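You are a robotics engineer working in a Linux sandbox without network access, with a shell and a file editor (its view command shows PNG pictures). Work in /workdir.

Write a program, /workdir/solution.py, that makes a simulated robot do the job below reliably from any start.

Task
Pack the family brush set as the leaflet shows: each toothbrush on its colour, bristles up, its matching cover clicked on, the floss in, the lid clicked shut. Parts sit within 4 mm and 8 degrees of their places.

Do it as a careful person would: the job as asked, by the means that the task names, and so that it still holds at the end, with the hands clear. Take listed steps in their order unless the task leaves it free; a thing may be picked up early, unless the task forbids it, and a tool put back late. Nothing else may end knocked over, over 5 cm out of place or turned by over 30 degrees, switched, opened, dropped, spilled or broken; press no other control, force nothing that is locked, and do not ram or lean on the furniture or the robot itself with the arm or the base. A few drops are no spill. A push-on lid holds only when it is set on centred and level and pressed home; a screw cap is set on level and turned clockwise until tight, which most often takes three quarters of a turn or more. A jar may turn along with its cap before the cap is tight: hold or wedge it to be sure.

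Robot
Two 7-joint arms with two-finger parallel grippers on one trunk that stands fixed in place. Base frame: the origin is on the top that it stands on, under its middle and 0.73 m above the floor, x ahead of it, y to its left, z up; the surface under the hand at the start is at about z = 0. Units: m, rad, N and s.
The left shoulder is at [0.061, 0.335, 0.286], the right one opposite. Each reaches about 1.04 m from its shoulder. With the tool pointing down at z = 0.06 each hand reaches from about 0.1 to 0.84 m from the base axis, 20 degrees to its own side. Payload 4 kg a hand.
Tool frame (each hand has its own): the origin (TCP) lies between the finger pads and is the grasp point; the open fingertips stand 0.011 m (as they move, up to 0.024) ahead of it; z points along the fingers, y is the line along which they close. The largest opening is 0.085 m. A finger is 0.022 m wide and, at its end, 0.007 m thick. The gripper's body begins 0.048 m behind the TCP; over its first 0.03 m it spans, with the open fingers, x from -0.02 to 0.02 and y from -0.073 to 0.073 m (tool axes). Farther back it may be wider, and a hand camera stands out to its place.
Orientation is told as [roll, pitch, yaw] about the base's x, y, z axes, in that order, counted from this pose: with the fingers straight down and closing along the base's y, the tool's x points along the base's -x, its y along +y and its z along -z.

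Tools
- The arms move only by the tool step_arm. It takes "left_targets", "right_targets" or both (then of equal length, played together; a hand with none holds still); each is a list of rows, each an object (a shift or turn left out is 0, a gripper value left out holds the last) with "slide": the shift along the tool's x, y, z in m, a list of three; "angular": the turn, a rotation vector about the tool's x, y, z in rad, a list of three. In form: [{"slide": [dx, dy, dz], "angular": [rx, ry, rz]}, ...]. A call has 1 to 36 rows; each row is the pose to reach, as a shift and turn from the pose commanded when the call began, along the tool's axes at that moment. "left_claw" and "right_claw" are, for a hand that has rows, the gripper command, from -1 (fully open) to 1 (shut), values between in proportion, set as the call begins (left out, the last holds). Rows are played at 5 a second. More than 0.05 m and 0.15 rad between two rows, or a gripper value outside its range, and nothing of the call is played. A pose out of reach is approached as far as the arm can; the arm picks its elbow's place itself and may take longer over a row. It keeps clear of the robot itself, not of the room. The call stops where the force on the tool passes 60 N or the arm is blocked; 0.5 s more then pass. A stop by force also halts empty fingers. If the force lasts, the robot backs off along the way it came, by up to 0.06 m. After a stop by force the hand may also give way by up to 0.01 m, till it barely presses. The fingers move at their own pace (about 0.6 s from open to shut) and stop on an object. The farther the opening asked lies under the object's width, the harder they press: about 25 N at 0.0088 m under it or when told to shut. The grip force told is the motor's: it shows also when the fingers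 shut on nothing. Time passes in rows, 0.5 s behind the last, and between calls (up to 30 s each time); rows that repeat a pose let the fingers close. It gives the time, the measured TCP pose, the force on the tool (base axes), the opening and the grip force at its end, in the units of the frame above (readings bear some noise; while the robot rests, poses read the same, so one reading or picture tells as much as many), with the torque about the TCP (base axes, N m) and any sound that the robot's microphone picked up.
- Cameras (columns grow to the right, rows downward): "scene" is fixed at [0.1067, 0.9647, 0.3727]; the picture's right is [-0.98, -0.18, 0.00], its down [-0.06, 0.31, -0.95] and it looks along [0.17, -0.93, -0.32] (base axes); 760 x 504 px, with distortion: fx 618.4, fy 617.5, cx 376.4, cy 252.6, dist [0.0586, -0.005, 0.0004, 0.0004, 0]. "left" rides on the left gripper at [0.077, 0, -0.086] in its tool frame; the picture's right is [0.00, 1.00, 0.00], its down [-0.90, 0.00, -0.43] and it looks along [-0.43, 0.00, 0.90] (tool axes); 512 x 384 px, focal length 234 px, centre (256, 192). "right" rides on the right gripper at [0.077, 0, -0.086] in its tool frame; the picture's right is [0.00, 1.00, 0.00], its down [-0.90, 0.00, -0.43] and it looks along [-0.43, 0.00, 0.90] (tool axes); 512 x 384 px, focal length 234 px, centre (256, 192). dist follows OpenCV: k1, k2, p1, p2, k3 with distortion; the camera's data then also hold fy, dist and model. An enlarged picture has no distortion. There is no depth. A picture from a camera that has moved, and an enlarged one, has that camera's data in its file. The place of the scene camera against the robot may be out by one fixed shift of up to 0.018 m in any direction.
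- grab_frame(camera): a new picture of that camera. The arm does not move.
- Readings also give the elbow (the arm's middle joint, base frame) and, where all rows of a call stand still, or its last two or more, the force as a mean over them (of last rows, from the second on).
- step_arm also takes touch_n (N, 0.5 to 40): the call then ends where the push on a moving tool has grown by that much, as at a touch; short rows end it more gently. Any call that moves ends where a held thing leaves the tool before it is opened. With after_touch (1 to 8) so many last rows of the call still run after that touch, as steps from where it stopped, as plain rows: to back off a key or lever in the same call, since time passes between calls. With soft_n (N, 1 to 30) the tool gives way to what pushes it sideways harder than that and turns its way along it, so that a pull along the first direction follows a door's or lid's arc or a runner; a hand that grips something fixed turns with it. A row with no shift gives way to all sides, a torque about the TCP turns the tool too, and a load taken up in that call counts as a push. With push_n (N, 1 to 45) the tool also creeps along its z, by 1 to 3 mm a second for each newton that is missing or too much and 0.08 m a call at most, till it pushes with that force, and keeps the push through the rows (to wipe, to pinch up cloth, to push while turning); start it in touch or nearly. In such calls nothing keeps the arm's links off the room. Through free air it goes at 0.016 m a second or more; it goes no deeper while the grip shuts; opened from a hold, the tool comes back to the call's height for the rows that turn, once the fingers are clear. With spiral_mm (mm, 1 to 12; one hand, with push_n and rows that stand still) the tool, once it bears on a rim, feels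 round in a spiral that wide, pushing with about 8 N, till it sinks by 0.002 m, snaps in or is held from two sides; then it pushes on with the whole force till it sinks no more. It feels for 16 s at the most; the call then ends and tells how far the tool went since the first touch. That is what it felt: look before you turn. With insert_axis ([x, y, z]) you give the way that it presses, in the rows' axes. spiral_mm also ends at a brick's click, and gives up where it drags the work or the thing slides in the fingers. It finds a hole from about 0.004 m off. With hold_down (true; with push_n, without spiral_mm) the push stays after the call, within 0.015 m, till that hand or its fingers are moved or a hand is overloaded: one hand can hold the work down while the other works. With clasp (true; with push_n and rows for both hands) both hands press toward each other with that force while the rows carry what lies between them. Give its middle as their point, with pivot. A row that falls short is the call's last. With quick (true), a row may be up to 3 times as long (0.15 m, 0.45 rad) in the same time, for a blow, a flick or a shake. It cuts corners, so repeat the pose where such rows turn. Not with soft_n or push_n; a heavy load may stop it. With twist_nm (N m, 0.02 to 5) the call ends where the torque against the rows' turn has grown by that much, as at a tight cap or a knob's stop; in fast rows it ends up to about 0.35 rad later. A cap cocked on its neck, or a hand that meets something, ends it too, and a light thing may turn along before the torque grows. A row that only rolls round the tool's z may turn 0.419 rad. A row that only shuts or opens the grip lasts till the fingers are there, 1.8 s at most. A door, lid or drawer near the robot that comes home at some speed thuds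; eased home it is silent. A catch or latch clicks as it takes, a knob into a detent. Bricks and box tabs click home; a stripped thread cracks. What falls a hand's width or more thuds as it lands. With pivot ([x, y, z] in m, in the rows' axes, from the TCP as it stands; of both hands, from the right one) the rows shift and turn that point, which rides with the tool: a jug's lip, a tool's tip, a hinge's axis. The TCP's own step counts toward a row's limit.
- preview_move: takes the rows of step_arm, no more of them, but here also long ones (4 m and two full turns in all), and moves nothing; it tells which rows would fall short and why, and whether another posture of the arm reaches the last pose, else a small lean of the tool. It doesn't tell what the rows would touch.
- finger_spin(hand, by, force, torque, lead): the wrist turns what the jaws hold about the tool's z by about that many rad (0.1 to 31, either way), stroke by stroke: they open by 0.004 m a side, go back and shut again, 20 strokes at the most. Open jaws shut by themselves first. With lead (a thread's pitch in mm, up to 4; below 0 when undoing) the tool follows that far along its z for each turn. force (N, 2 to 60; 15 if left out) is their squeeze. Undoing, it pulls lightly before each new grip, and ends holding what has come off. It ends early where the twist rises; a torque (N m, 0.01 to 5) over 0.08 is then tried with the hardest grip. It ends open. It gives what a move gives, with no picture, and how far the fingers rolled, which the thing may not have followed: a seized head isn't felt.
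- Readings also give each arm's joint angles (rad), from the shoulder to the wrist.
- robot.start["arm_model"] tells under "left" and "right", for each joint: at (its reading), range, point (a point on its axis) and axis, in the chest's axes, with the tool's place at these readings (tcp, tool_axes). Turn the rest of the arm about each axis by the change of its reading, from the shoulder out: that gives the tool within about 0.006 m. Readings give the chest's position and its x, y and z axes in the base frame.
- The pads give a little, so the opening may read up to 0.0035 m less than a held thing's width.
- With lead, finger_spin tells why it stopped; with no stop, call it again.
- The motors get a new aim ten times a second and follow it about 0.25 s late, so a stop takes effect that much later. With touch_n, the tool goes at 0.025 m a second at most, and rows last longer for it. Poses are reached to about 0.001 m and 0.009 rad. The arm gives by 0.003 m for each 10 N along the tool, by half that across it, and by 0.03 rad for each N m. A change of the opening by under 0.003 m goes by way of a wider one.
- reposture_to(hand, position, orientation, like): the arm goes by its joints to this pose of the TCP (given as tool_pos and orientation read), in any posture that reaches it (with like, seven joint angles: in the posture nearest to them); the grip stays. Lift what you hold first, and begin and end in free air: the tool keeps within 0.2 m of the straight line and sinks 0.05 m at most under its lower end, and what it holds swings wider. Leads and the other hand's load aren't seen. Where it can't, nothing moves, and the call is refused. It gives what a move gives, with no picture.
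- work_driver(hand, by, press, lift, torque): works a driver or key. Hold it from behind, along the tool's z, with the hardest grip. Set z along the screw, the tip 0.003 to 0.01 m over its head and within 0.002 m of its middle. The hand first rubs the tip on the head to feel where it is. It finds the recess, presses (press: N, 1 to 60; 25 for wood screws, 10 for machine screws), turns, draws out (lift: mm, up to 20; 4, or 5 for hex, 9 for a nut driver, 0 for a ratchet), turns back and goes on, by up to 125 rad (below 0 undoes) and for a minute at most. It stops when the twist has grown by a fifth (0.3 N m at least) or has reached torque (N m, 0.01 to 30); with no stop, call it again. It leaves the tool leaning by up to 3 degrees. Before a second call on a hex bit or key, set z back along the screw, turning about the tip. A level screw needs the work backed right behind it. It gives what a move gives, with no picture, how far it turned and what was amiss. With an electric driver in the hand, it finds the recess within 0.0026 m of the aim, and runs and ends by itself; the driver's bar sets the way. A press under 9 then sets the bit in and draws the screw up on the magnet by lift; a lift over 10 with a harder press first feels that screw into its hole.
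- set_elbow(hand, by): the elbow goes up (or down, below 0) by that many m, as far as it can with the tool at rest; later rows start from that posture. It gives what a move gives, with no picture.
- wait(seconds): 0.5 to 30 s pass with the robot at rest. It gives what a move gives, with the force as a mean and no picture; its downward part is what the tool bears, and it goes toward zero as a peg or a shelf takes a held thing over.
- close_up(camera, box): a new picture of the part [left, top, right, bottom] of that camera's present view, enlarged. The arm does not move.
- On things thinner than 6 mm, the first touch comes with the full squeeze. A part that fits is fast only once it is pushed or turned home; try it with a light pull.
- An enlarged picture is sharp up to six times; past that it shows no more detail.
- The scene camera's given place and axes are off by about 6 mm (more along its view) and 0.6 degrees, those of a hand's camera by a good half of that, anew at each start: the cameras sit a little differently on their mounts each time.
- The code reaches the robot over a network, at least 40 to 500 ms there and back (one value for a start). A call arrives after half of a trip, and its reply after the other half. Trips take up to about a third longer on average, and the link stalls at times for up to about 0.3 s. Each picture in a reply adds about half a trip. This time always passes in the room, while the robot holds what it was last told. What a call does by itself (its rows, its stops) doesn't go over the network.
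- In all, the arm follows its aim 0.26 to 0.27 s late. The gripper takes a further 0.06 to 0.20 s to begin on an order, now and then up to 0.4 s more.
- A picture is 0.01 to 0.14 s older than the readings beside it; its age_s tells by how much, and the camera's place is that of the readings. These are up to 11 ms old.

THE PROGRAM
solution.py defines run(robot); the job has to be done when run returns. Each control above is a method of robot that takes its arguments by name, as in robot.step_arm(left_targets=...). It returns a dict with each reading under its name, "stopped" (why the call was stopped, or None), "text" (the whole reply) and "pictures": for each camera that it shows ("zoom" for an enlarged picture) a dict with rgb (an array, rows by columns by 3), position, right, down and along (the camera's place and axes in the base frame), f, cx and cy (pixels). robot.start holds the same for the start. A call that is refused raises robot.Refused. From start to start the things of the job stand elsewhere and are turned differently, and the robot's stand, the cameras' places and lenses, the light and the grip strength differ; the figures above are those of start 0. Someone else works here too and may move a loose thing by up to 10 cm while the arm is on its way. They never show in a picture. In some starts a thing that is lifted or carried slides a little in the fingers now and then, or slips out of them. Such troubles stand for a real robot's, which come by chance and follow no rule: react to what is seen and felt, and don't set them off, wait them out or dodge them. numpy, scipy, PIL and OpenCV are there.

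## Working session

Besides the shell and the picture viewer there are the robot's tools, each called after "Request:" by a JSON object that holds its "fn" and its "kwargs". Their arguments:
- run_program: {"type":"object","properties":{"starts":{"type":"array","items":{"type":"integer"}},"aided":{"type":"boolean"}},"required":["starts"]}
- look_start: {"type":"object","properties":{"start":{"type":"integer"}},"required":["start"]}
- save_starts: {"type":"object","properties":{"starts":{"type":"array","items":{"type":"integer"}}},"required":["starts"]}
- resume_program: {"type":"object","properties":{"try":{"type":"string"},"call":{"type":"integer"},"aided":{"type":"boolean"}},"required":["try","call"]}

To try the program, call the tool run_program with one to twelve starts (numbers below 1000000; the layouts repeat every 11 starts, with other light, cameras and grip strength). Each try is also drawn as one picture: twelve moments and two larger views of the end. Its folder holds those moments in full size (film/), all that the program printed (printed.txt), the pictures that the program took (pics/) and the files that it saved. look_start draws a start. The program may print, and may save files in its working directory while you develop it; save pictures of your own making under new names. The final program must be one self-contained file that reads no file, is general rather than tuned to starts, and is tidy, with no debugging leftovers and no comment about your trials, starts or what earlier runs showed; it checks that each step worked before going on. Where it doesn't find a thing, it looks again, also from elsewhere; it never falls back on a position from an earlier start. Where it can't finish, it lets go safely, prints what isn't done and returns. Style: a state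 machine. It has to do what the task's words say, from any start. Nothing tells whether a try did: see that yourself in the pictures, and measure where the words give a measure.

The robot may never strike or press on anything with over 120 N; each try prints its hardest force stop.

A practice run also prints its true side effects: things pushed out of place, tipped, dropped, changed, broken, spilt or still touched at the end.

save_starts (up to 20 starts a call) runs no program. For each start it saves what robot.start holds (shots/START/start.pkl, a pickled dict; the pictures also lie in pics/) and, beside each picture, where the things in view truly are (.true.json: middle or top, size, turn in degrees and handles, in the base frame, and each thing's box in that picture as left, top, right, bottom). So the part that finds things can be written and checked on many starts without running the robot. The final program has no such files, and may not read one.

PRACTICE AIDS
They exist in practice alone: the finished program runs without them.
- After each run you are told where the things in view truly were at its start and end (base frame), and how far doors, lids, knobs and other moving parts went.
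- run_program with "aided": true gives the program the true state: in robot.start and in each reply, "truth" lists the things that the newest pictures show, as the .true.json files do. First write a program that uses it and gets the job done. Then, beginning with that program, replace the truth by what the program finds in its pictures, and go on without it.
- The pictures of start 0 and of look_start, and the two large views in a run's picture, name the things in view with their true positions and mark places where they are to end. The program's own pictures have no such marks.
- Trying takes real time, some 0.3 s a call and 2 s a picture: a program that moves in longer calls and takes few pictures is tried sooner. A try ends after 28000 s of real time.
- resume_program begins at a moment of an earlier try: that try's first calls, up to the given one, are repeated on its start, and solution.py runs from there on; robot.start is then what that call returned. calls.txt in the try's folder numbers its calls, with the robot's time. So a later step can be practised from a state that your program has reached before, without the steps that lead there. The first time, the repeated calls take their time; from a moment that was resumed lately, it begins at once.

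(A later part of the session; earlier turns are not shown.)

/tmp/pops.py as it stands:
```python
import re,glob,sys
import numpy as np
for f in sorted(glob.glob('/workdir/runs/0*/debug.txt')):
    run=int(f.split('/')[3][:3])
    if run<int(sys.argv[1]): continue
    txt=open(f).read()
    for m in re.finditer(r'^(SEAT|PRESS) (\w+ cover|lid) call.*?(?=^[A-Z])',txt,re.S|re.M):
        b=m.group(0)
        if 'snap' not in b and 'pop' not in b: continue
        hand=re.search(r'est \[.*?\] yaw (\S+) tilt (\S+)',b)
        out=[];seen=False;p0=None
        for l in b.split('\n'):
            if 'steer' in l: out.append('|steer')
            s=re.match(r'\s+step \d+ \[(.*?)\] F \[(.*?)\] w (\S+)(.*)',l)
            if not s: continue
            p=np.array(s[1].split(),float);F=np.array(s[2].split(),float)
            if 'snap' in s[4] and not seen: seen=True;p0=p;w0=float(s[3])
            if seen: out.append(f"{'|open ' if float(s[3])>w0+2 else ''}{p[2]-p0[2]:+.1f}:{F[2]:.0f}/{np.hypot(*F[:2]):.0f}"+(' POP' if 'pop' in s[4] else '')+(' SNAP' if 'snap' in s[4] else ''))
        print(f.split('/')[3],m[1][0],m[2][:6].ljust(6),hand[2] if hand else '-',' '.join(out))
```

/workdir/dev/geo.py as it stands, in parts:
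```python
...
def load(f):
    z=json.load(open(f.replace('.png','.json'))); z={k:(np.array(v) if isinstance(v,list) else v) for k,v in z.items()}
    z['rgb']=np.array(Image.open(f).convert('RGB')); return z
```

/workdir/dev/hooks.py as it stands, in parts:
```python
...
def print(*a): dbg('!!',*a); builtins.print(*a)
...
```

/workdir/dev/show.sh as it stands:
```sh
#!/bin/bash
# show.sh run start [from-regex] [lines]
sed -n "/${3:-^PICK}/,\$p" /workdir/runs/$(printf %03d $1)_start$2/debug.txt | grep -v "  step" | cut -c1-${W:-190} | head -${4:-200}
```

View /tmp/last.png

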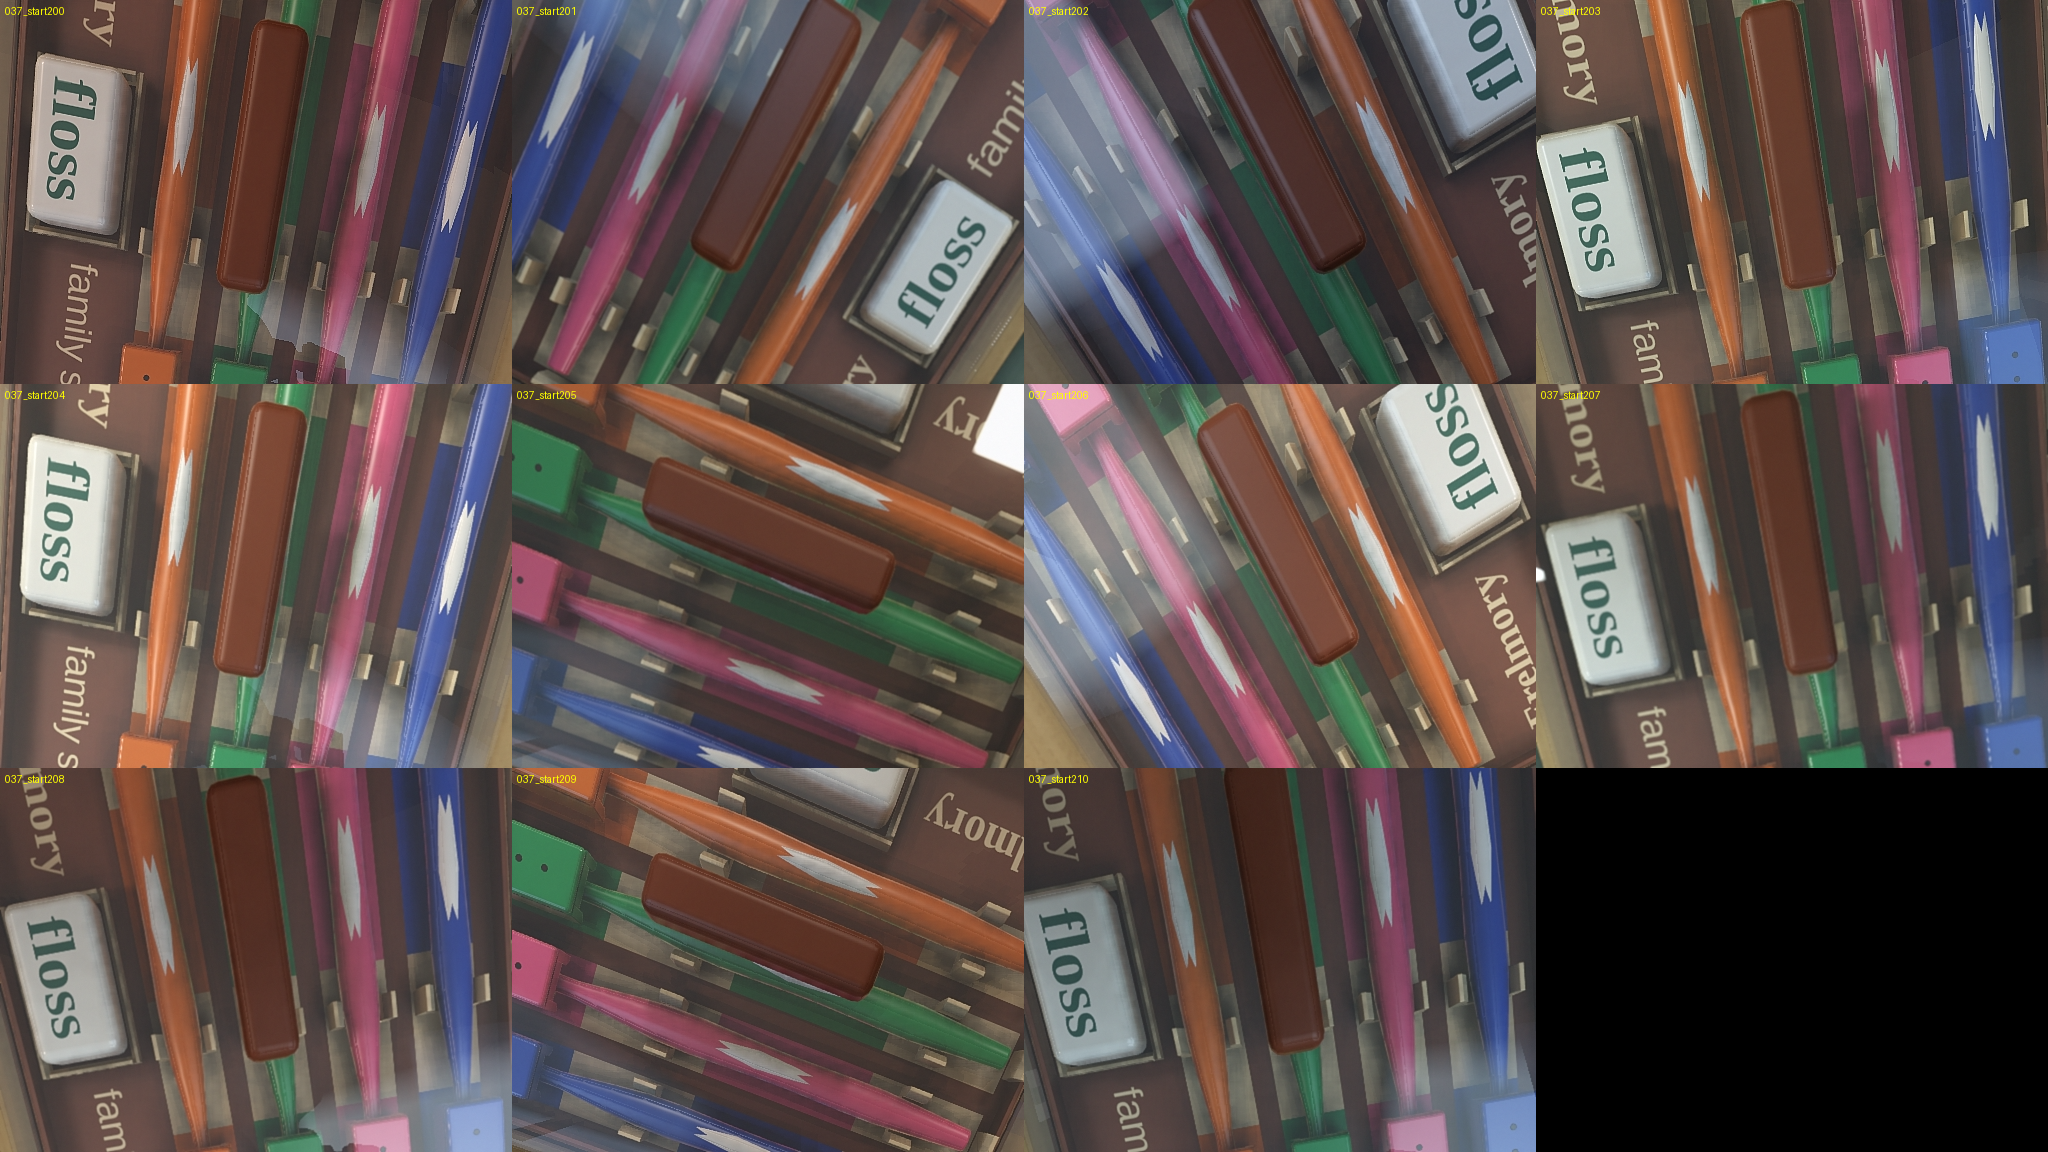

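```bash
cd /workdir; rm -rf keep/src_f; cp -r src keep/src_f
```

```text
(no output)
```

Request:
{"fn": "run_program", "kwargs": {"starts": [1211,1212,1213,1214,1215,1216,1217,1218,1219,1220,1221,1222]}}

```text
start 1211: the program ran to its end; ended at 1031 s after 796 calls; force stops 0; side effects: none; picture: runs/038_start1211/film.png
truly, at the start (base frame, m): blue toothbrush middle [0.265, 0.429, 0.026], turned -90.0 degrees; pink toothbrush middle [0.365, 0.429, 0.026], turned -90.0 degrees; green toothbrush middle [0.215, 0.429, 0.026], turned -90.0 degrees; orange toothbrush middle [0.315, 0.429, 0.026], turned -90.0 degrees; floss dispenser middle [0.085, 0.231, 0.009], turned -175.0 degrees; blue head cover middle [0.42, 0.084, 0.017], turned 29.0 degrees; pink head cover middle [0.455, 0.171, 0.015], turned 133.0 degrees; green head cover middle [0.281, 0.304, 0.017], turned -176.0 degrees; orange head cover middle [0.428, 0.422, 0.017], turned 103.0 degrees; brush case lid middle [0.331, -0.159, 0.032], turned 30.0 degrees; brush case middle [0.275, 0.17, 0.019], turned -90.0 degrees; brush set board middle [0.31, 0.17, 0.012], turned -90.0 degrees; brush set leaflet middle [0.603, 0.283, 0.133], turned -88.0 degrees
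truly, at the end (base frame, m): blue toothbrush middle [0.338, 0.171, 0.026], turned -90.0 degrees; pink toothbrush middle [0.309, 0.17, 0.026], turned -90.0 degrees; green toothbrush middle [0.279, 0.17, 0.026], turned -90.0 degrees; orange toothbrush middle [0.249, 0.171, 0.026], turned -90.0 degrees; floss dispenser middle [0.214, 0.171, 0.023], turned -90.0 degrees; blue head cover middle [0.338, 0.094, 0.028], turned 89.0 degrees; pink head cover middle [0.309, 0.094, 0.028], turned 89.0 degrees; green head cover middle [0.279, 0.093, 0.028], turned -91.0 degrees; orange head cover middle [0.248, 0.095, 0.028], turned 90.0 degrees; brush case lid middle [0.276, 0.171, 0.036], turned 90.0 degrees; blue plug middle [0.258, 0.872, 0.006], turned -90.0 degrees
Could not put it in its place and press it home (pink cover): stopped in row 1 (right hand): the held thing left the tool; the commanded pose is now the measured one
The set is packed and the lid has clicked shut.

start 1212: the program ran to its end; ended at 683 s after 627 calls; force stops 0; side effects: none; picture: runs/038_start1212/film.png
truly, at the start (base frame, m): blue toothbrush middle [0.265, 0.229, 0.026], turned -90.0 degrees; pink toothbrush middle [0.365, 0.229, 0.026], turned -90.0 degrees; green toothbrush middle [0.215, 0.229, 0.026], turned -90.0 degrees; orange toothbrush middle [0.315, 0.229, 0.026], turned -90.0 degrees; floss dispenser middle [0.47, 0.226, 0.015], turned 39.0 degrees; blue head cover middle [0.154, -0.023, 0.007], turned 69.0 degrees; green head cover middle [0.456, 0.048, 0.015], turned -33.0 degrees; orange head cover middle [0.447, -0.151, 0.017], turned 132.0 degrees; brush case lid middle [0.359, -0.33, 0.032], turned 94.0 degrees; brush set board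 middle [0.31, -0.03, 0.012], turned -90.0 degrees; brush case middle [0.275, -0.03, 0.019], turned -90.0 degrees; brush set leaflet middle [0.612, -0.035, 0.133], turned -92.0 degrees; slip printer middle [0.425, 0.74, 0.064], turned -90.0 degrees
truly, at the end (base frame, m): blue toothbrush middle [0.338, -0.03, 0.026], turned -90.0 degrees; pink toothbrush middle [0.309, -0.031, 0.026], turned -90.0 degrees; green toothbrush middle [0.278, -0.031, 0.026], turned -90.0 degrees; orange toothbrush middle [0.248, -0.029, 0.026], turned -90.0 degrees; floss dispenser middle [0.213, -0.03, 0.023], turned -90.0 degrees; blue head cover middle [0.339, -0.107, 0.028], turned 90.0 degrees; pink head cover middle [0.309, -0.107, 0.028], turned 90.0 degrees; green head cover middle [0.278, -0.108, 0.028], turned -89.0 degrees; orange head cover middle [0.248, -0.106, 0.028], turned -90.0 degrees; brush case lid middle [0.275, -0.03, 0.036], turned -90.0 degrees; blue plug middle [0.258, 0.672, 0.006], turned -90.0 degrees; slip printer middle [0.425, 0.74, 0.064], turned -90.0 degrees
The set is packed and the lid has clicked shut.

start 1213: the program ran to its end; ended at 810 s after 683 calls; force stops 0; side effects: none; picture: runs/038_start1213/film.png
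truly, at the start (base frame, m): blue toothbrush middle [0.265, 0.229, 0.026], turned -90.0 degrees; pink toothbrush middle [0.365, 0.229, 0.026], turned -90.0 degrees; green toothbrush middle [0.215, 0.229, 0.026], turned -90.0 degrees; orange toothbrush middle [0.315, 0.229, 0.026], turned -90.0 degrees; floss dispenser middle [0.145, 0.145, 0.014], turned 147.0 degrees; blue head cover middle [0.455, -0.054, 0.015], turned -135.0 degrees; pink head cover middle [0.386, -0.226, 0.017], turned 69.0 degrees; green head cover middle [0.465, -0.226, 0.01], turned 110.0 degrees; orange head cover middle [0.466, 0.198, 0.01], turned 102.0 degrees; brush case lid middle [0.248, -0.38, 0.03], turned -164.0 degrees; brush set board middle [0.31, -0.03, 0.012], turned -90.0 degrees; brush case middle [0.275, -0.03, 0.019], turned -90.0 degrees; brush set leaflet middle [0.603, 0.039, 0.133], turned -94.0 degrees
truly, at the end (base frame, m): blue toothbrush middle [0.339, -0.027, 0.026], turned -90.0 degrees; pink toothbrush middle [0.308, -0.029, 0.026], turned -90.0 degrees; green toothbrush middle [0.279, -0.031, 0.026], turned -90.0 degrees; orange toothbrush middle [0.248, -0.031, 0.026], turned -90.0 degrees; floss dispenser middle [0.214, -0.029, 0.023], turned -91.0 degrees; blue head cover middle [0.339, -0.104, 0.028], turned -90.0 degrees; pink head cover middle [0.308, -0.106, 0.028], turned 89.0 degrees; green head cover middle [0.278, -0.107, 0.028], turned 90.0 degrees; orange head cover middle [0.248, -0.107, 0.028], turned 90.0 degrees; brush case lid middle [0.276, -0.029, 0.036], turned -90.0 degrees
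The set is packed and the lid has clicked shut.

start 1214: the program ran to its end; ended at 664 s after 585 calls; force stops 0; side effects: none; picture: runs/038_start1214/film.png
truly, at the start (base frame, m): blue toothbrush middle [0.265, 0.329, 0.026], turned -90.0 degrees; pink toothbrush middle [0.365, 0.329, 0.026], turned -90.0 degrees; green toothbrush middle [0.215, 0.329, 0.026], turned -90.0 degrees; orange toothbrush middle [0.315, 0.329, 0.026], turned -90.0 degrees; floss dispenser middle [0.413, 0.322, 0.019], turned -21.0 degrees; blue head cover middle [0.184, -0.071, 0.017], turned 43.0 degrees; pink head cover middle [0.41, 0.134, 0.017], turned -144.0 degrees; green head cover middle [0.399, -0.046, 0.017], turned -47.0 degrees; orange head cover middle [0.428, 0.073, 0.017], turned -22.0 degrees; brush case lid middle [0.331, -0.205, 0.032], turned 104.0 degrees; slip printer middle [0.425, 0.84, 0.064], turned -90.0 degrees; brush set leaflet middle [0.606, 0.052, 0.133], turned -91.0 degrees; brush case middle [0.275, 0.07, 0.019], turned -90.0 degrees; brush set board middle [0.31, 0.07, 0.012], turned -90.0 degrees
truly, at the end (base frame, m): blue toothbrush middle [0.337, 0.071, 0.026], turned -90.0 degrees; pink toothbrush middle [0.307, 0.071, 0.026], turned -90.0 degrees; green toothbrush middle [0.278, 0.071, 0.026], turned -91.0 degrees; orange toothbrush middle [0.248, 0.071, 0.026], turned -90.0 degrees; floss dispenser middle [0.214, 0.071, 0.023], turned -90.0 degrees; blue head cover middle [0.338, -0.005, 0.028], turned -91.0 degrees; pink head cover middle [0.307, -0.006, 0.028], turned 90.0 degrees; green head cover middle [0.277, -0.006, 0.028], turned -91.0 degrees; orange head cover middle [0.249, -0.006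, 0.028], turned 90.0 degrees; brush case lid middle [0.275, 0.071, 0.036], turned 90.0 degrees
The set is packed and the lid has clicked shut.

start 1215: the program ran to its end; ended at 747 s after 688 calls; force stops 0; side effects: none; picture: runs/038_start1215/film.png
truly, at the start (base frame, m): blue toothbrush middle [0.265, 0.329, 0.026], turned -90.0 degrees; pink toothbrush middle [0.365, 0.329, 0.026], turned -90.0 degrees; green toothbrush middle [0.215, 0.329, 0.026], turned -90.0 degrees; orange toothbrush middle [0.315, 0.329, 0.026], turned -90.0 degrees; floss dispenser middle [0.161, 0.242, 0.017], turned -150.0 degrees; blue head cover middle [0.187, -0.12, 0.017], turned 5.0 degrees; pink head cover middle [0.181, 0.354, 0.017], turned -69.0 degrees; green head cover middle [0.334, 0.209, 0.017], turned -13.0 degrees; orange head cover middle [0.466, 0.192, 0.011], turned -65.0 degrees; brush case lid middle [0.36, -0.22, 0.032], turned -85.0 degrees; brush set board middle [0.31, 0.07, 0.012], turned -90.0 degrees; brush case middle [0.275, 0.07, 0.019], turned -90.0 degrees; brush set leaflet middle [0.61, 0.059, 0.133], turned -90.0 degrees; slip printer middle [0.425, 0.84, 0.064], turned -90.0 degrees; blue plug middle [0.258, 0.772, 0.006], turned -90.0 degrees
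truly, at the end (base frame, m): blue toothbrush middle [0.338, 0.069, 0.026], turned -90.0 degrees; pink toothbrush middle [0.308, 0.069, 0.026], turned -90.0 degrees; green toothbrush middle [0.278, 0.068, 0.026], turned -90.0 degrees; orange toothbrush middle [0.248, 0.069, 0.026], turned -90.0 degrees; floss dispenser middle [0.214, 0.069, 0.023], turned -89.0 degrees; blue head cover middle [0.338, -0.008, 0.028], turned 90.0 degrees; pink head cover middle [0.308, -0.008, 0.028], turned -90.0 degrees; green head cover middle [0.279, -0.009, 0.028], turned 90.0 degrees; orange head cover middle [0.247, -0.007, 0.028], turned 91.0 degrees; brush case lid middle [0.275, 0.069, 0.036], turned 90.0 degrees; blue plug middle [0.258, 0.772, 0.006], turned -90.0 degrees; slip printer middle [0.425, 0.84, 0.064], turned -90.0 degrees
The set is packed and the lid has clicked shut.

start 1216: the program ran to its end; ended at 1006 s after 849 calls; force stops 0; side effects: none; picture: runs/038_start1216/film.png
truly, at the start (base frame, m): blue toothbrush middle [0.265, 0.229, 0.026], turned -90.0 degrees; pink toothbrush middle [0.365, 0.229, 0.026], turned -90.0 degrees; green toothbrush middle [0.215, 0.229, 0.026], turned -90.0 degrees; orange toothbrush middle [0.315, 0.229, 0.026], turned -90.0 degrees; floss dispenser middle [0.416, 0.274, 0.019], turned 133.0 degrees; blue head cover middle [0.462, 0.006, 0.01], turned -82.0 degrees; green head cover middle [0.33, -0.168, 0.017], turned -31.0 degrees; orange head cover middle [0.144, -0.112, 0.007], turned -50.0 degrees; brush case lid middle [0.337, -0.358, 0.032], turned 66.0 degrees; brush set leaflet middle [0.591, -0.004, 0.133], turned -89.0 degrees; brush set board middle [0.31, -0.03,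 0.012], turned -90.0 degrees; brush case middle [0.275, -0.03, 0.019], turned -90.0 degrees; slip printer middle [0.425, 0.74, 0.064], turned -90.0 degrees; blue plug middle [0.258, 0.672, 0.006], turned -90.0 degrees
truly, at the end (base frame, m): blue toothbrush middle [0.339, -0.029, 0.026], turned -90.0 degrees; pink toothbrush middle [0.308, -0.027, 0.026], turned -90.0 degrees; green toothbrush middle [0.279, -0.031, 0.026], turned -90.0 degrees; orange toothbrush middle [0.249, -0.03, 0.026], turned -90.0 degrees; floss dispenser middle [0.214, -0.03, 0.023], turned -90.0 degrees; blue head cover middle [0.339, -0.106, 0.028], turned 89.0 degrees; pink head cover middle [0.309, -0.104, 0.028], turned -90.0 degrees; green head cover middle [0.279, -0.107, 0.028], turned -90.0 degrees; orange head cover middle [0.249, -0.107, 0.028], turned 90.0 degrees; brush case lid middle [0.276, -0.03, 0.036], turned -90.0 degrees; blue plug middle [0.258, 0.672, 0.006], turned -90.0 degrees; slip printer middle [0.425, 0.74, 0.064], turned -90.0 degrees
Could not find a part and measure how it lies (floss): it is nowhere to be seen
The set is packed and the lid has clicked shut.

start 1217: the program ran to its end; ended at 799 s after 705 calls; force stops 0; side effects: none; picture: runs/038_start1217/film.png
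truly, at the start (base frame, m): blue toothbrush middle [0.215, 0.379, 0.026], turned -90.0 degrees; pink toothbrush middle [0.315, 0.379, 0.026], turned -90.0 degrees; green toothbrush middle [0.165, 0.379, 0.026], turned -90.0 degrees; orange toothbrush middle [0.265, 0.379, 0.026], turned -90.0 degrees; floss dispenser middle [0.382, 0.339, 0.019], turned -115.0 degrees; blue head cover middle [0.411, 0.175, 0.013], turned 35.0 degrees; pink head cover middle [0.359, -0.025, 0.017], turned 151.0 degrees; green head cover middle [0.414, 0.127, 0.011], turned -44.0 degrees; orange head cover middle [0.372, 0.456, 0.017], turned -44.0 degrees; brush case lid middle [0.193, -0.116, 0.032], turned -169.0 degrees; brush set leaflet middle [0.557, 0.148, 0.133], turned -87.0 degrees; brush set board middle [0.26, 0.12, 0.012], turned -90.0 degrees; brush case middle [0.225, 0.12, 0.019], turned -90.0 degrees; slip printer middle [0.375, 0.89, 0.064], turned -90.0 degrees
truly, at the end (base frame, m): blue toothbrush middle [0.288, 0.12, 0.026], turned -90.0 degrees; pink toothbrush middle [0.257, 0.12, 0.026], turned -90.0 degrees; green toothbrush middle [0.228, 0.12, 0.026], turned -91.0 degrees; orange toothbrush middle [0.198, 0.118, 0.026], turned -91.0 degrees; floss dispenser middle [0.163, 0.121, 0.023], turned -90.0 degrees; blue head cover middle [0.287, 0.043, 0.028], turned -90.0 degrees; pink head cover middle [0.257, 0.043, 0.028], turned 90.0 degrees; green head cover middle [0.227, 0.043, 0.028], turned -90.0 degrees; orange head cover middle [0.197, 0.042, 0.028], turned -90.0 degrees; brush case lid middle [0.225, 0.12, 0.036], turned -90.0 degrees
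Could not find a part and measure how it lies (green brush): the right arm has no free way
Could not take it (green cover): it is no longer where it was
The set is packed and the lid has clicked shut.

start 1218: the program ran to its end; ended at 767 s after 615 calls; force stops 0; side effects: none; picture: runs/038_start1218/film.png
truly, at the start (base frame, m): blue toothbrush middle [0.265, 0.329, 0.026], turned -90.0 degrees; pink toothbrush middle [0.365, 0.329, 0.026], turned -90.0 degrees; green toothbrush middle [0.215, 0.329, 0.026], turned -90.0 degrees; orange toothbrush middle [0.315, 0.329, 0.026], turned -90.0 degrees; floss dispenser middle [0.46, 0.148, 0.016], turned -103.0 degrees; blue head cover middle [0.412, 0.31, 0.017], turned -88.0 degrees; pink head cover middle [0.418, 0.415, 0.017], turned -43.0 degrees; green head cover middle [0.456, -0.057, 0.015], turned 45.0 degrees; orange head cover middle [0.439, -0.141, 0.017], turned -4.0 degrees; brush case lid middle [0.244, -0.273, 0.031], turned 80.0 degrees; brush set leaflet middle [0.61, 0.146, 0.133], turned -90.0 degrees; brush set board middle [0.31, 0.07, 0.012], turned -90.0 degrees; slip printer middle [0.425, 0.84, 0.064], turned -90.0 degrees; brush case middle [0.275, 0.07, 0.019], turned -90.0 degrees; blue plug middle [0.258, 0.772, 0.006], turned -90.0 degrees
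truly, at the end (base frame, m): blue toothbrush middle [0.338, 0.071, 0.026], turned -90.0 degrees; pink toothbrush middle [0.308, 0.071, 0.026], turned -90.0 degrees; green toothbrush middle [0.278, 0.071, 0.026], turned -91.0 degrees; orange toothbrush middle [0.248, 0.071, 0.026], turned -90.0 degrees; floss dispenser middle [0.214, 0.071, 0.023], turned -90.0 degrees; blue head cover middle [0.338, -0.006, 0.028], turned 90.0 degrees; pink head cover middle [0.307, -0.006, 0.028], turned 89.0 degrees; green head cover middle [0.277, -0.006, 0.028], turned 90.0 degrees; orange head cover middle [0.248, -0.006, 0.028], turned 90.0 degrees; brush case lid middle [0.275, 0.071, 0.036], turned 90.0 degrees
The set is packed and the lid has clicked shut.

start 1219: the program ran to its end; ended at 644 s after 569 calls; force stops 0; side effects: none; picture: runs/038_start1219/film.png
truly, at the start (base frame, m): blue toothbrush middle [0.265, 0.429, 0.026], turned -90.0 degrees; pink toothbrush middle [0.365, 0.429, 0.026], turned -90.0 degrees; green toothbrush middle [0.215, 0.429, 0.026], turned -90.0 degrees; orange toothbrush middle [0.315, 0.429, 0.026], turned -90.0 degrees; blue head cover middle [0.389, 0.308, 0.017], turned 94.0 degrees; pink head cover middle [0.435, 0.349, 0.017], turned 7.0 degrees; green head cover middle [0.398, -0.014, 0.017], turned -116.0 degrees; orange head cover middle [0.418, -0.081, 0.017], turned 27.0 degrees; brush case lid middle [0.241, -0.113, 0.032], turned -15.0 degrees; brush set leaflet middle [0.598, 0.207, 0.133], turned -94.0 degrees; brush set board middle [0.31, 0.17, 0.012], turned -90.0 degrees; brush case middle [0.275, 0.17, 0.019], turned -90.0 degrees
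truly, at the end (base frame, m): blue toothbrush middle [0.338, 0.169, 0.026], turned -90.0 degrees; pink toothbrush middle [0.308, 0.169, 0.026], turned -90.0 degrees; green toothbrush middle [0.278, 0.169, 0.026], turned -90.0 degrees; orange toothbrush middle [0.249, 0.167, 0.026], turned -90.0 degrees; floss dispenser middle [0.214, 0.17, 0.023], turned -90.0 degrees; blue head cover middle [0.338, 0.092, 0.028], turned -91.0 degrees; pink head cover middle [0.308, 0.092, 0.028], turned 89.0 degrees; green head cover middle [0.278, 0.092, 0.028], turned 89.0 degrees; orange head cover middle [0.248, 0.091, 0.028], turned 90.0 degrees; brush case lid middle [0.276, 0.169, 0.036], turned 90.0 degrees; blue plug middle [0.258, 0.872, 0.006], turned -90.0 degrees; slip printer middle [0.425, 0.94, 0.064], turned -90.0 degrees
The set is packed and the lid has clicked shut.

start 1220: the program ran to its end; ended at 790 s after 620 calls; force stops 0; side effects: none; picture: runs/038_start1220/film.png
truly, at the start (base frame, m): blue toothbrush middle [0.265, 0.429, 0.026], turned -90.0 degrees; pink toothbrush middle [0.365, 0.429, 0.026], turned -90.0 degrees; green toothbrush middle [0.215, 0.429, 0.026], turned -90.0 degrees; orange toothbrush middle [0.315, 0.429, 0.026], turned -90.0 degrees; floss dispenser middle [0.172, 0.471, 0.019], turned 107.0 degrees; blue head cover middle [0.229, -0.144, 0.017], turned 131.0 degrees; pink head cover middle [0.465, 0.446, 0.011], turned -60.0 degrees; green head cover middle [0.435, 0.388, 0.017], turned -12.0 degrees; orange head cover middle [0.302, 0.038, 0.017], turned -13.0 degrees; brush case lid middle [0.358, -0.119, 0.032], turned -89.0 degrees; brush set board middle [0.31, 0.17, 0.012],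 turned -90.0 degrees; brush case middle [0.275, 0.17, 0.019], turned -90.0 degrees; brush set leaflet middle [0.613, 0.218, 0.133], turned -90.0 degrees
truly, at the end (base frame, m): blue toothbrush middle [0.338, 0.17, 0.026], turned -90.0 degrees; pink toothbrush middle [0.308, 0.17, 0.026], turned -90.0 degrees; green toothbrush middle [0.278, 0.17, 0.026], turned -90.0 degrees; orange toothbrush middle [0.248, 0.168, 0.026], turned -90.0 degrees; floss dispenser middle [0.214, 0.171, 0.023], turned -90.0 degrees; blue head cover middle [0.338, 0.093, 0.028], turned 90.0 degrees; pink head cover middle [0.308, 0.093, 0.028], turned 90.0 degrees; green head cover middle [0.278, 0.093, 0.028], turned -90.0 degrees; orange head cover middle [0.249, 0.092, 0.028], turned -90.0 degrees; brush case lid middle [0.275, 0.17, 0.036], turned 90.0 degrees
The set is packed and the lid has clicked shut.

start 1221: the program ran to its end; ended at 755 s after 671 calls; force stops 0; side effects: none; picture: runs/038_start1221/film.png
truly, at the start (base frame, m): blue toothbrush middle [0.265, 0.429, 0.026], turned -90.0 degrees; pink toothbrush middle [0.365, 0.429, 0.026], turned -90.0 degrees; green toothbrush middle [0.215, 0.429, 0.026], turned -90.0 degrees; orange toothbrush middle [0.315, 0.429, 0.026], turned -90.0 degrees; floss dispenser middle [0.433, 0.367, 0.019], turned -70.0 degrees; blue head cover middle [0.149, 0.122, 0.01], turned 140.0 degrees; pink head cover middle [0.456, 0.171, 0.015], turned 127.0 degrees; green head cover middle [0.417, 0.235, 0.017], turned 87.0 degrees; orange head cover middle [0.164, 0.023, 0.015], turned 177.0 degrees; brush case lid middle [0.345, -0.161, 0.032], turned 28.0 degrees; brush set board middle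 [0.31, 0.17, 0.012], turned -90.0 degrees; brush case middle [0.275, 0.17, 0.019], turned -90.0 degrees; brush set leaflet middle [0.606, 0.216, 0.133], turned -87.0 degrees
truly, at the end (base frame, m): blue toothbrush middle [0.338, 0.17, 0.026], turned -90.0 degrees; pink toothbrush middle [0.307, 0.17, 0.026], turned -90.0 degrees; green toothbrush middle [0.277, 0.17, 0.026], turned -90.0 degrees; orange toothbrush middle [0.248, 0.17, 0.026], turned -90.0 degrees; floss dispenser middle [0.214, 0.17, 0.023], turned -90.0 degrees; blue head cover middle [0.338, 0.093, 0.028], turned 90.0 degrees; pink head cover middle [0.308, 0.093, 0.028], turned 91.0 degrees; green head cover middle [0.277, 0.094, 0.028], turned -90.0 degrees; orange head cover middle [0.248, 0.093, 0.028], turned -90.0 degrees; brush case lid middle [0.275, 0.17, 0.036], turned 90.0 degrees
The set is packed and the lid has clicked shut.

start 1222: the program ran to its end; ended at 787 s after 635 calls; force stops 0; side effects: none; picture: runs/038_start1222/film.png
truly, at the start (base frame, m): blue toothbrush middle [0.265, 0.429, 0.026], turned -90.0 degrees; pink toothbrush middle [0.365, 0.429, 0.026], turned -90.0 degrees; green toothbrush middle [0.215, 0.429, 0.026], turned -90.0 degrees; orange toothbrush middle [0.315, 0.429, 0.026], turned -90.0 degrees; blue head cover middle [0.42, 0.084, 0.017], turned 29.0 degrees; pink head cover middle [0.455, 0.171, 0.015], turned 133.0 degrees; green head cover middle [0.281, 0.304, 0.017], turned -176.0 degrees; orange head cover middle [0.428, 0.422, 0.017], turned 103.0 degrees; brush case lid middle [0.331, -0.159, 0.032], turned 30.0 degrees; brush set leaflet middle [0.603, 0.283, 0.133], turned -88.0 degrees;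 brush set board middle [0.31, 0.17, 0.012], turned -90.0 degrees; brush case middle [0.275, 0.17, 0.019], turned -90.0 degrees; slip printer middle [0.425, 0.94, 0.064], turned -90.0 degrees
truly, at the end (base frame, m): blue toothbrush middle [0.338, 0.168, 0.026], turned -90.0 degrees; pink toothbrush middle [0.308, 0.171, 0.026], turned -90.0 degrees; green toothbrush middle [0.278, 0.169, 0.026], turned -90.0 degrees; orange toothbrush middle [0.248, 0.17, 0.026], turned -90.0 degrees; floss dispenser middle [0.214, 0.17, 0.023], turned -90.0 degrees; blue head cover middle [0.338, 0.092, 0.028], turned 90.0 degrees; pink head cover middle [0.308, 0.094, 0.028], turned 90.0 degrees; green head cover middle [0.277, 0.092, 0.028], turned -90.0 degrees; orange head cover middle [0.248, 0.093, 0.028], turned -89.0 degrees; brush case lid middle [0.275, 0.17, 0.036], turned 90.0 degrees; blue plug middle [0.258, 0.872, 0.006], turned -90.0 degrees; slip printer middle [0.425, 0.94, 0.064], turned -90.0 degrees
The set is packed and the lid has clicked shut.
```

```bash
cd /workdir; grep -n "blue\|calibrated" runs/038_start1213/debug.txt | cut -c1-200; echo; grep -n "pink\|calibrated" runs/038_start1216/debug.txt | cut -c1-200
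```

```text
4:  calibrated right 7 [2.1 0.9 0.2] [ 0.8 -6.9 -1.8] [275.  -30.2   0.4] yaw -0.0 tilt 0.0 0.994
5:  calibrated left 7 [ 1.8  0.6 -2.2] [-1.7  1.   0.5] [275.3 -29.2   0.3] yaw -0.0 tilt 0.0 0.985
12:SEARCH blue brush call 119 t 160
13:   examine blue brush pics [27, 28, 29] [265.1 229.7  25.7] yaw 90.0 tilt 0.0 share 0.92/944 
20:SEARCH blue cover call 159 t 199
21:   examine blue cover pics [39, 40, 41] [454.7 -53.3  14.6] yaw 45.5 tilt 27.7 share 0.99/337 
82:PICK blue brush call 298 t 359
83:   pick blue brush pics [63] [0.1 0.2 0. ] rot [0. 0. 0.] share 0.97/309  bias [-0.8  0.2  0.3]
88:SEAT blue brush call 306 t 370
100:VERIFY blue brush call 322 t 390
101:   verify blue brush pics [65, 66, 67] seat[ 0.7 -0.9  0.1] rot [ 0.  0. -0.] share 0.89/558 
217:PICK blue cover call 530 t 623
218:   pick blue cover pics [98] [0.3 0.1 0.1] rot [ 0. -0. -0.] share 0.93/96  bias [-0.6  0.6  0.6]
223:SET_ASIDE blue cover call 538 t 638
227:SEARCH blue cover call 543 t 646
228:   examine blue cover pics [99, 100, 101] [411.1  12.3  16.2] yaw 2.2 tilt 0.0 share 0.88/345 
230:PICK blue cover call 555 t 655
231:   pick blue cover pics [102] [ 0.   0.2 -0. ] rot [0. 0. 0.] share 1.00/110  bias [-1.1 -0.1 -0.1]
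237:SEAT blue cover call 564 t 667
238:   look_at_brush blue brush pics [103] [-0.2  0.   0. ] rot [-0.  0.  0.] share 0.95/154 
251:VERIFY blue cover call 581 t 687
252:   verify covered blue brush pics [105, 106, 107] seat[2.7 0.1 0.2] rot [0.  0.  0.5] share 0.97/605 
253:SEARCH covered blue brush call 592 t 695
254:   examine covered blue brush pics [108, 109, 110] seat[2.4 0.  0.4] rot [0.  0.  0.5] share 0.94/433 
274:   verify covered blue brush pics [113, 114, 115] seat[ 2.3 -0.1  0.2] rot [-0.   0.   0.5] share 0.91/376 

3:  calibrated right 7 [ 3.9  1.6 -4.5] [-1.9 -0.2 -1.9] [275.5 -30.1   0.4] yaw -0.1 tilt 0.0 0.987
4:  calibrated left 7 [-0.1  0.1 10.9] [ 1.  -9.4 -1.5] [274.3 -29.9   0.9] yaw -0.0 tilt 0.0 0.993
9:SEARCH pink brush call 102 t 145
10:   examine pink brush pics [24, 25, 26] [364.1 229.1  26.5] yaw 90.0 tilt 0.0 share 0.91/935 
17:SEARCH pink cover call 142 t 186
18:   examine pink cover pics [36, 37, 38] [135.1  41.1   6.9] yaw -115.5 tilt 0.0 share 0.99/350 
95:PICK pink brush call 465 t 546
96:   pick pink brush pics [112] [-0.  -0.1  0. ] rot [0. 0. 0.] share 0.87/344  bias [-0.3  0.6 -0.2]
101:SEAT pink brush call 473 t 559
111:VERIFY pink brush call 487 t 578
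112:   verify pink brush pics [114, 115, 116] seat[-0.4  1.3 -0.4] rot [-0.  0.  0.] share 0.85/518 
180:PICK pink cover call 609 t 704
181:   pick pink cover pics [134] [-0.1 -0.  -0. ] rot [-0.   0.  -0.1] share 1.00/110  bias [ 0.5 -0.1  0.4]
187:SEAT pink cover call 619 t 723
188:   look_at_brush pink brush pics [135] [-0.   0.3  0. ] rot [-0.   0.   0.1] share 0.85/157 
201:VERIFY pink cover call 637 t 749
202:   verify covered pink brush pics [137, 138, 139] seat[ 2.2  0.9 -0.3] rot [ 0.   0.  -0.3] share 0.97/607 
238:   verify covered pink brush pics [147, 148, 149] seat[ 2.   0.1 -0. ] rot [ 0.   0.  -0.2] share 0.97/590 
259:   verify covered pink brush pics [155, 156, 157] seat[2.  0.6 0.1] rot [0.  0.  0.1] share 0.93/439 
280:   verify covered pink brush pics [163, 164, 165] seat[ 2.1  0.5 -0.1] rot [-0. -0.  0.] share 0.94/580 
```

```bash
cd /workdir; W=200 dev/show.sh 38 1216 'SEARCH floss' 30; echo; W=200 dev/show.sh 38 1217 'SEARCH green brush' 30; python3 /tmp/pops.py 38 | grep -c POP;  ls shots | head -3; python3 - <<'EOF'
import json,glob
f=sorted(glob.glob('/workdir/shots/0/pics/*.true.json'))
for g in f[:1]:
    print(g); print(json.dumps(json.load(open(g)))[:3000])
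EOF
```

```text
SEARCH floss call 162 t 208
   examine floss pics [42, 43, 44] [414.8 273.8  18.9] yaw 132.7 tilt 0.0 share 0.66/630 
   examine floss pics [45, 46, 47] [317.9 -99.9   3.2] yaw 179.9 tilt 107.1 share 0.41/139 
   examine floss pics [48, 49, 50] [260.3 265.8 -12.1] yaw -62.0 tilt 118.1 share 0.20/41 
   examine floss pics [51, 52, 53] [180.9 264.7 -10.7] yaw -61.5 tilt 88.7 share 0.52/169 
   examine floss pics [54, 55, 56] [184.8 273.2  -1.8] yaw 89.5 tilt 91.9 share 0.50/232 
   unwind left [-0.278, -0.038, 0.744, 1.862, -0.117, 1.368, 1.988] [-1.079, 0.227, 0.037, 1.555, -0.005, 1.361, 0.012] 8
   examine floss pics [62, 63, 64] [ 220.4 -408.7    0. ] yaw 87.8 tilt 134.0 share 0.34/189 
   examine floss pics [68, 69, 70] [183.5 273.1  -1.6] yaw -90.2 tilt 79.4 share 0.59/192 
   examine floss pics [71, 72, 73] [247.  -49.9  -7.7] yaw 70.1 tilt 92.6 share 1.00/29 
   examine floss pics [74, 75, 76] seat[ 1.1 -2.4 -2.6] rot [  -0.1 -179.4    1.2] share 0.93/128 
   unwind left [-0.414, -0.037, -1.025, 1.843, 0.056, 1.194, -0.63] [-1.124, 0.229, -0.014, 1.553, 0.0, 1.36, 0.014] 5
   examine floss pics [81, 82, 83] [ 316.9 -143.6    8.7] yaw -39.6 tilt 99.4 share 0.22/88 
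      preview 322 ['right_targets'] (row 16: the arm would meet the other arm; short by 0.029 m and 0.0 rad; another posture of the arm reaches the last pos
      preview 323 ['right_targets'] (row 19: the arm would meet the other arm; short by 0.025 m and 0.0 rad; another posture of the arm reaches the last pos
      preview 324 ['right_targets'] (row 18: the arm would meet the robot's body; short by 0.022 m and 0.0 rad; another posture of the arm reaches the last 
      preview 325 ['right_targets'] (row 22: the arm would meet the other arm; short by 0.023 m and 0.0 rad; another posture of the arm reaches the last pos
      preview 326 ['right_targets'] (row 18: the arm would meet the other arm; short by 0.024 m and 0.0 rad; no clear posture reaches the last pose from her
      preview 327 ['right_targets'] (row 22: the arm would meet the other arm; short by 0.026 m and 0.0 rad; no clear posture reaches the last pose from her
      preview 328 ['right_targets'] (row 16: the arm would meet the other arm; short by 0.019 m and 0.0 rad; another posture of the arm reaches the last pos
      preview 329 ['right_targets'] (row 18: the arm would meet the other arm; short by 0.018 m and 0.0 rad; another posture of the arm reaches the last pos
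      preview 330 ['right_targets'] (row 17: the arm would meet the robot's body; short by 0.022 m and 0.0 rad; no clear posture reaches the last pose from 
      preview 331 ['right_targets'] (row 21: the arm would meet the robot's body; short by 0.02 m and 0.0 rad; no clear posture reaches the last pose from h
   examine floss pics [84, 85, 86] [ 88.9 287.7 -11.6] yaw -140.9 tilt 169.1 share 0.00/15 
   examine floss pics [87, 88, 89] [258.3 243.9   6.1] yaw 176.8 tilt 100.1 share 0.46/155 
   examine floss pics [90, 91, 92] [ 262.5 -109.     6.3] yaw 178.6 tilt 126.5 share 0.38/151 
!! Could not find a part and measure how it lies (floss): it is nowhere to be seen
RECOVER floss call 361 t 432
SEARCH orange cover call 363 t 436
   examine orange cover pics [93, 94, 95] [ 144.3 -112.2    6.4] yaw -50.4 tilt 0.0 share 0.75/344 

SEARCH green brush call 95 t 135
   unwind left [0.431, 0.243, 0.712, 2.166, -0.024, 0.888, -2.159] [-1.066, 0.229, 0.058, 1.553, -0.014, 1.361, 0.026] 9
      preview 102 ['right_targets'] (row 32: the arm would meet the other arm; short by 0.028 m and 0.0 rad; another posture of the arm reaches the last pos
      preview 108 ['right_targets'] (row 3: the arm would meet the other arm; short by 0.035 m and 0.0 rad; no clear posture reaches the last pose from here
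      preview 109 ['right_targets'] (row 7: the arm would meet the other arm; short by 0.029 m and 0.0 rad; no clear posture reaches the last pose from here
      preview 110 ['right_targets'] (row 4: the arm would meet the other arm; short by 0.034 m and 0.0 rad; no clear posture reaches the last pose from here
      preview 111 ['right_targets'] (row 8: the arm would meet the other arm; short by 0.032 m and 0.0 rad; no clear posture reaches the last pose from here
      preview 112 ['right_targets'] (row 4: the arm would meet the other arm; short by 0.032 m and 0.0 rad; no clear posture reaches the last pose from here
      preview 113 ['right_targets'] (row 8: the arm would meet the other arm; short by 0.03 m and 0.0 rad; no clear posture reaches the last pose from here;
      preview 114 ['right_targets'] (row 5: the arm would meet the other arm; short by 0.028 m and 0.0 rad; no clear posture reaches the last pose from here
      preview 115 ['right_targets'] (row 9: the arm would meet the other arm; short by 0.028 m and 0.0 rad; no clear posture reaches the last pose from here
      preview 116 ['right_targets'] (row 5: the arm would meet the other arm; short by 0.021 m and 0.0 rad; no clear posture reaches the last pose from here
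      preview 117 ['right_targets'] (row 9: the arm would meet the other arm; short by 0.021 m and 0.0 rad; no clear posture reaches the last pose from here
      preview 118 ['right_targets'] (row 6: the arm would meet the other arm; short by 0.038 m and 0.0 rad; no clear posture reaches the last pose from here
      preview 119 ['right_targets'] (row 9: the arm would meet the other arm; short by 0.005 m and 0.0 rad; no clear posture reaches the last pose from here
      preview 120 ['right_targets'] (row 7: the arm would meet the other arm; short by 0.016 m and 0.0 rad; no clear posture reaches the last pose from here
      preview 121 ['right_targets'] (row 11: the arm would meet the other arm; short by 0.016 m and 0.0 rad; no clear posture reaches the last pose from her
      preview 122 ['right_targets'] (row 7: the arm would meet the other arm; short by 0.007 m and 0.0 rad; no clear posture reaches the last pose from here
      preview 123 ['right_targets'] (row 11: the arm would meet the other arm; short by 0.007 m and 0.0 rad; no clear posture reaches the last pose from her
      preview 124 ['right_targets'] (row 8: the arm would meet the other arm; short by 0.017 m and 0.0 rad; no clear posture reaches the last pose from here
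      preview 125 ['right_targets'] (row 12: the arm would meet the other arm; short by 0.016 m and 0.0 rad; no clear posture reaches the last pose from her
      preview 126 ['right_targets'] (row 9: the arm would meet the other arm; short by 0.01 m and 0.0 rad; no clear posture reaches the last pose from here;
      preview 127 ['right_targets'] (row 13: the arm would meet the other arm; short by 0.008 m and 0.0 rad; no clear posture reaches the last pose from her
      preview 128 ['right_targets'] (row 10: the arm would meet the other arm; short by 0.039 m and 0.0 rad; no clear posture reaches the last pose from her
      preview 129 ['right_targets'] (row 14: the arm would meet the other arm; short by 0.038 m and 0.0 rad; no clear posture reaches the last pose from her
      preview 130 ['right_targets'] (row 8: the arm would meet the other arm; short by 0.004 m and 0.0 rad; no clear posture reaches the last pose from here
      preview 131 ['right_targets'] (row 12: the arm would meet the other arm; short by 0.005 m and 0.0 rad; no clear posture reaches the last pose from her
      preview 132 ['right_targets'] (row 8: the arm would meet the other arm; short by 0.012 m and 0.0 rad; no clear posture reaches the last pose from here
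      preview 133 ['right_targets'] (row 12: the arm would meet the other arm; short by 0.012 m and 0.0 rad; no clear posture reaches the last pose from her
      preview 134 ['right_targets'] (row 8: the arm would meet the other arm; short by 0.013 m and 0.0 rad; no clear posture reaches the last pose from here
0
0
1
10
/workdir/shots/0/pics/000_left.true.json
{"time_s": 0.0, "things": [{"name": "blue toothbrush", "centre": [0.265, 0.429, 0.026], "size": [0.181, 0.012, 0.011], "yaw": -90.0, "tilt": 0, "foot_top_z": [0.02, 0.031]}, {"name": "pink toothbrush", "centre": [0.365, 0.429, 0.026], "size": [0.181, 0.012, 0.011], "yaw": -90.0, "tilt": 0, "foot_top_z": [0.02, 0.031], "box": [165, 66, 294, 76]}, {"name": "green toothbrush", "centre": [0.215, 0.429, 0.026], "size": [0.181, 0.012, 0.011], "yaw": -90.0, "tilt": 0, "foot_top_z": [0.02, 0.031]}, {"name": "orange toothbrush", "centre": [0.315, 0.429, 0.026], "size": [0.181, 0.012, 0.011], "yaw": -90.0, "tilt": 0, "foot_top_z": [0.02, 0.031], "box": [158, 22, 297, 34]}, {"name": "floss dispenser", "centre": [0.433, 0.367, 0.019], "size": [0.048, 0.028, 0.018], "yaw": -70.0, "tilt": 0, "foot_top_z": [0.01, 0.028], "box": [174, 107, 209, 134]}, {"name": "blue head cover", "centre": [0.149, 0.122, 0.01], "size": [0.036, 0.019, 0.013], "yaw": 140.0, "tilt": 90, "foot_top_z": [0.0, 0.019]}, {"name": "pink head cover", "centre": [0.456, 0.17, 0.015], "size": [0.036, 0.019, 0.013], "yaw": 127.0, "tilt": 27, "foot_top_z": [0.0, 0.029], "box": [61, 123, 85, 146]}, {"name": "green head cover", "centre": [0.417, 0.235, 0.017], "size": [0.036, 0.019, 0.013], "yaw": 87.0, "tilt": 0, "foot_top_z": [0.01, 0.024], "box": [89, 102, 120, 117]}, {"name": "orange head cover", "centre": [0.164, 0.023, 0.015], "size": [0.036, 0.019, 0.013], "yaw":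 177.0, "tilt": 28, "foot_top_z": [0.0, 0.029]}, {"name": "brush case lid", "centre": [0.345, -0.161, 0.032], "size": [0.209, 0.175, 0.043], "yaw": 28.0, "tilt": 0, "foot_top_z": [0.01, 0.053]}, {"name": "brush case", "centre": [0.275, 0.17, 0.019], "size": [0.212, 0.178, 0.018], "yaw": -90.0, "tilt": 0, "foot_top_z": [0.01, 0.028], "box": [0, 0, 125, 71]}, {"name": "brush set board", "centre": [0.31, 0.17, 0.012], "size": [0.8, 0.28, 0.023], "yaw": -90.0, "tilt": 0, "foot_top_z": [0.0, 0.023], "box": [0, 0, 335, 131]}, {"name": "brush set leaflet", "centre": [0.606, 0.216, 0.133], "size": [0.42, 0.193, 0.265], "yaw": -87.0, "tilt": 0, "foot_top_z": [0.0, 0.265], "box": [0, 160, 239, 384]}]}
```

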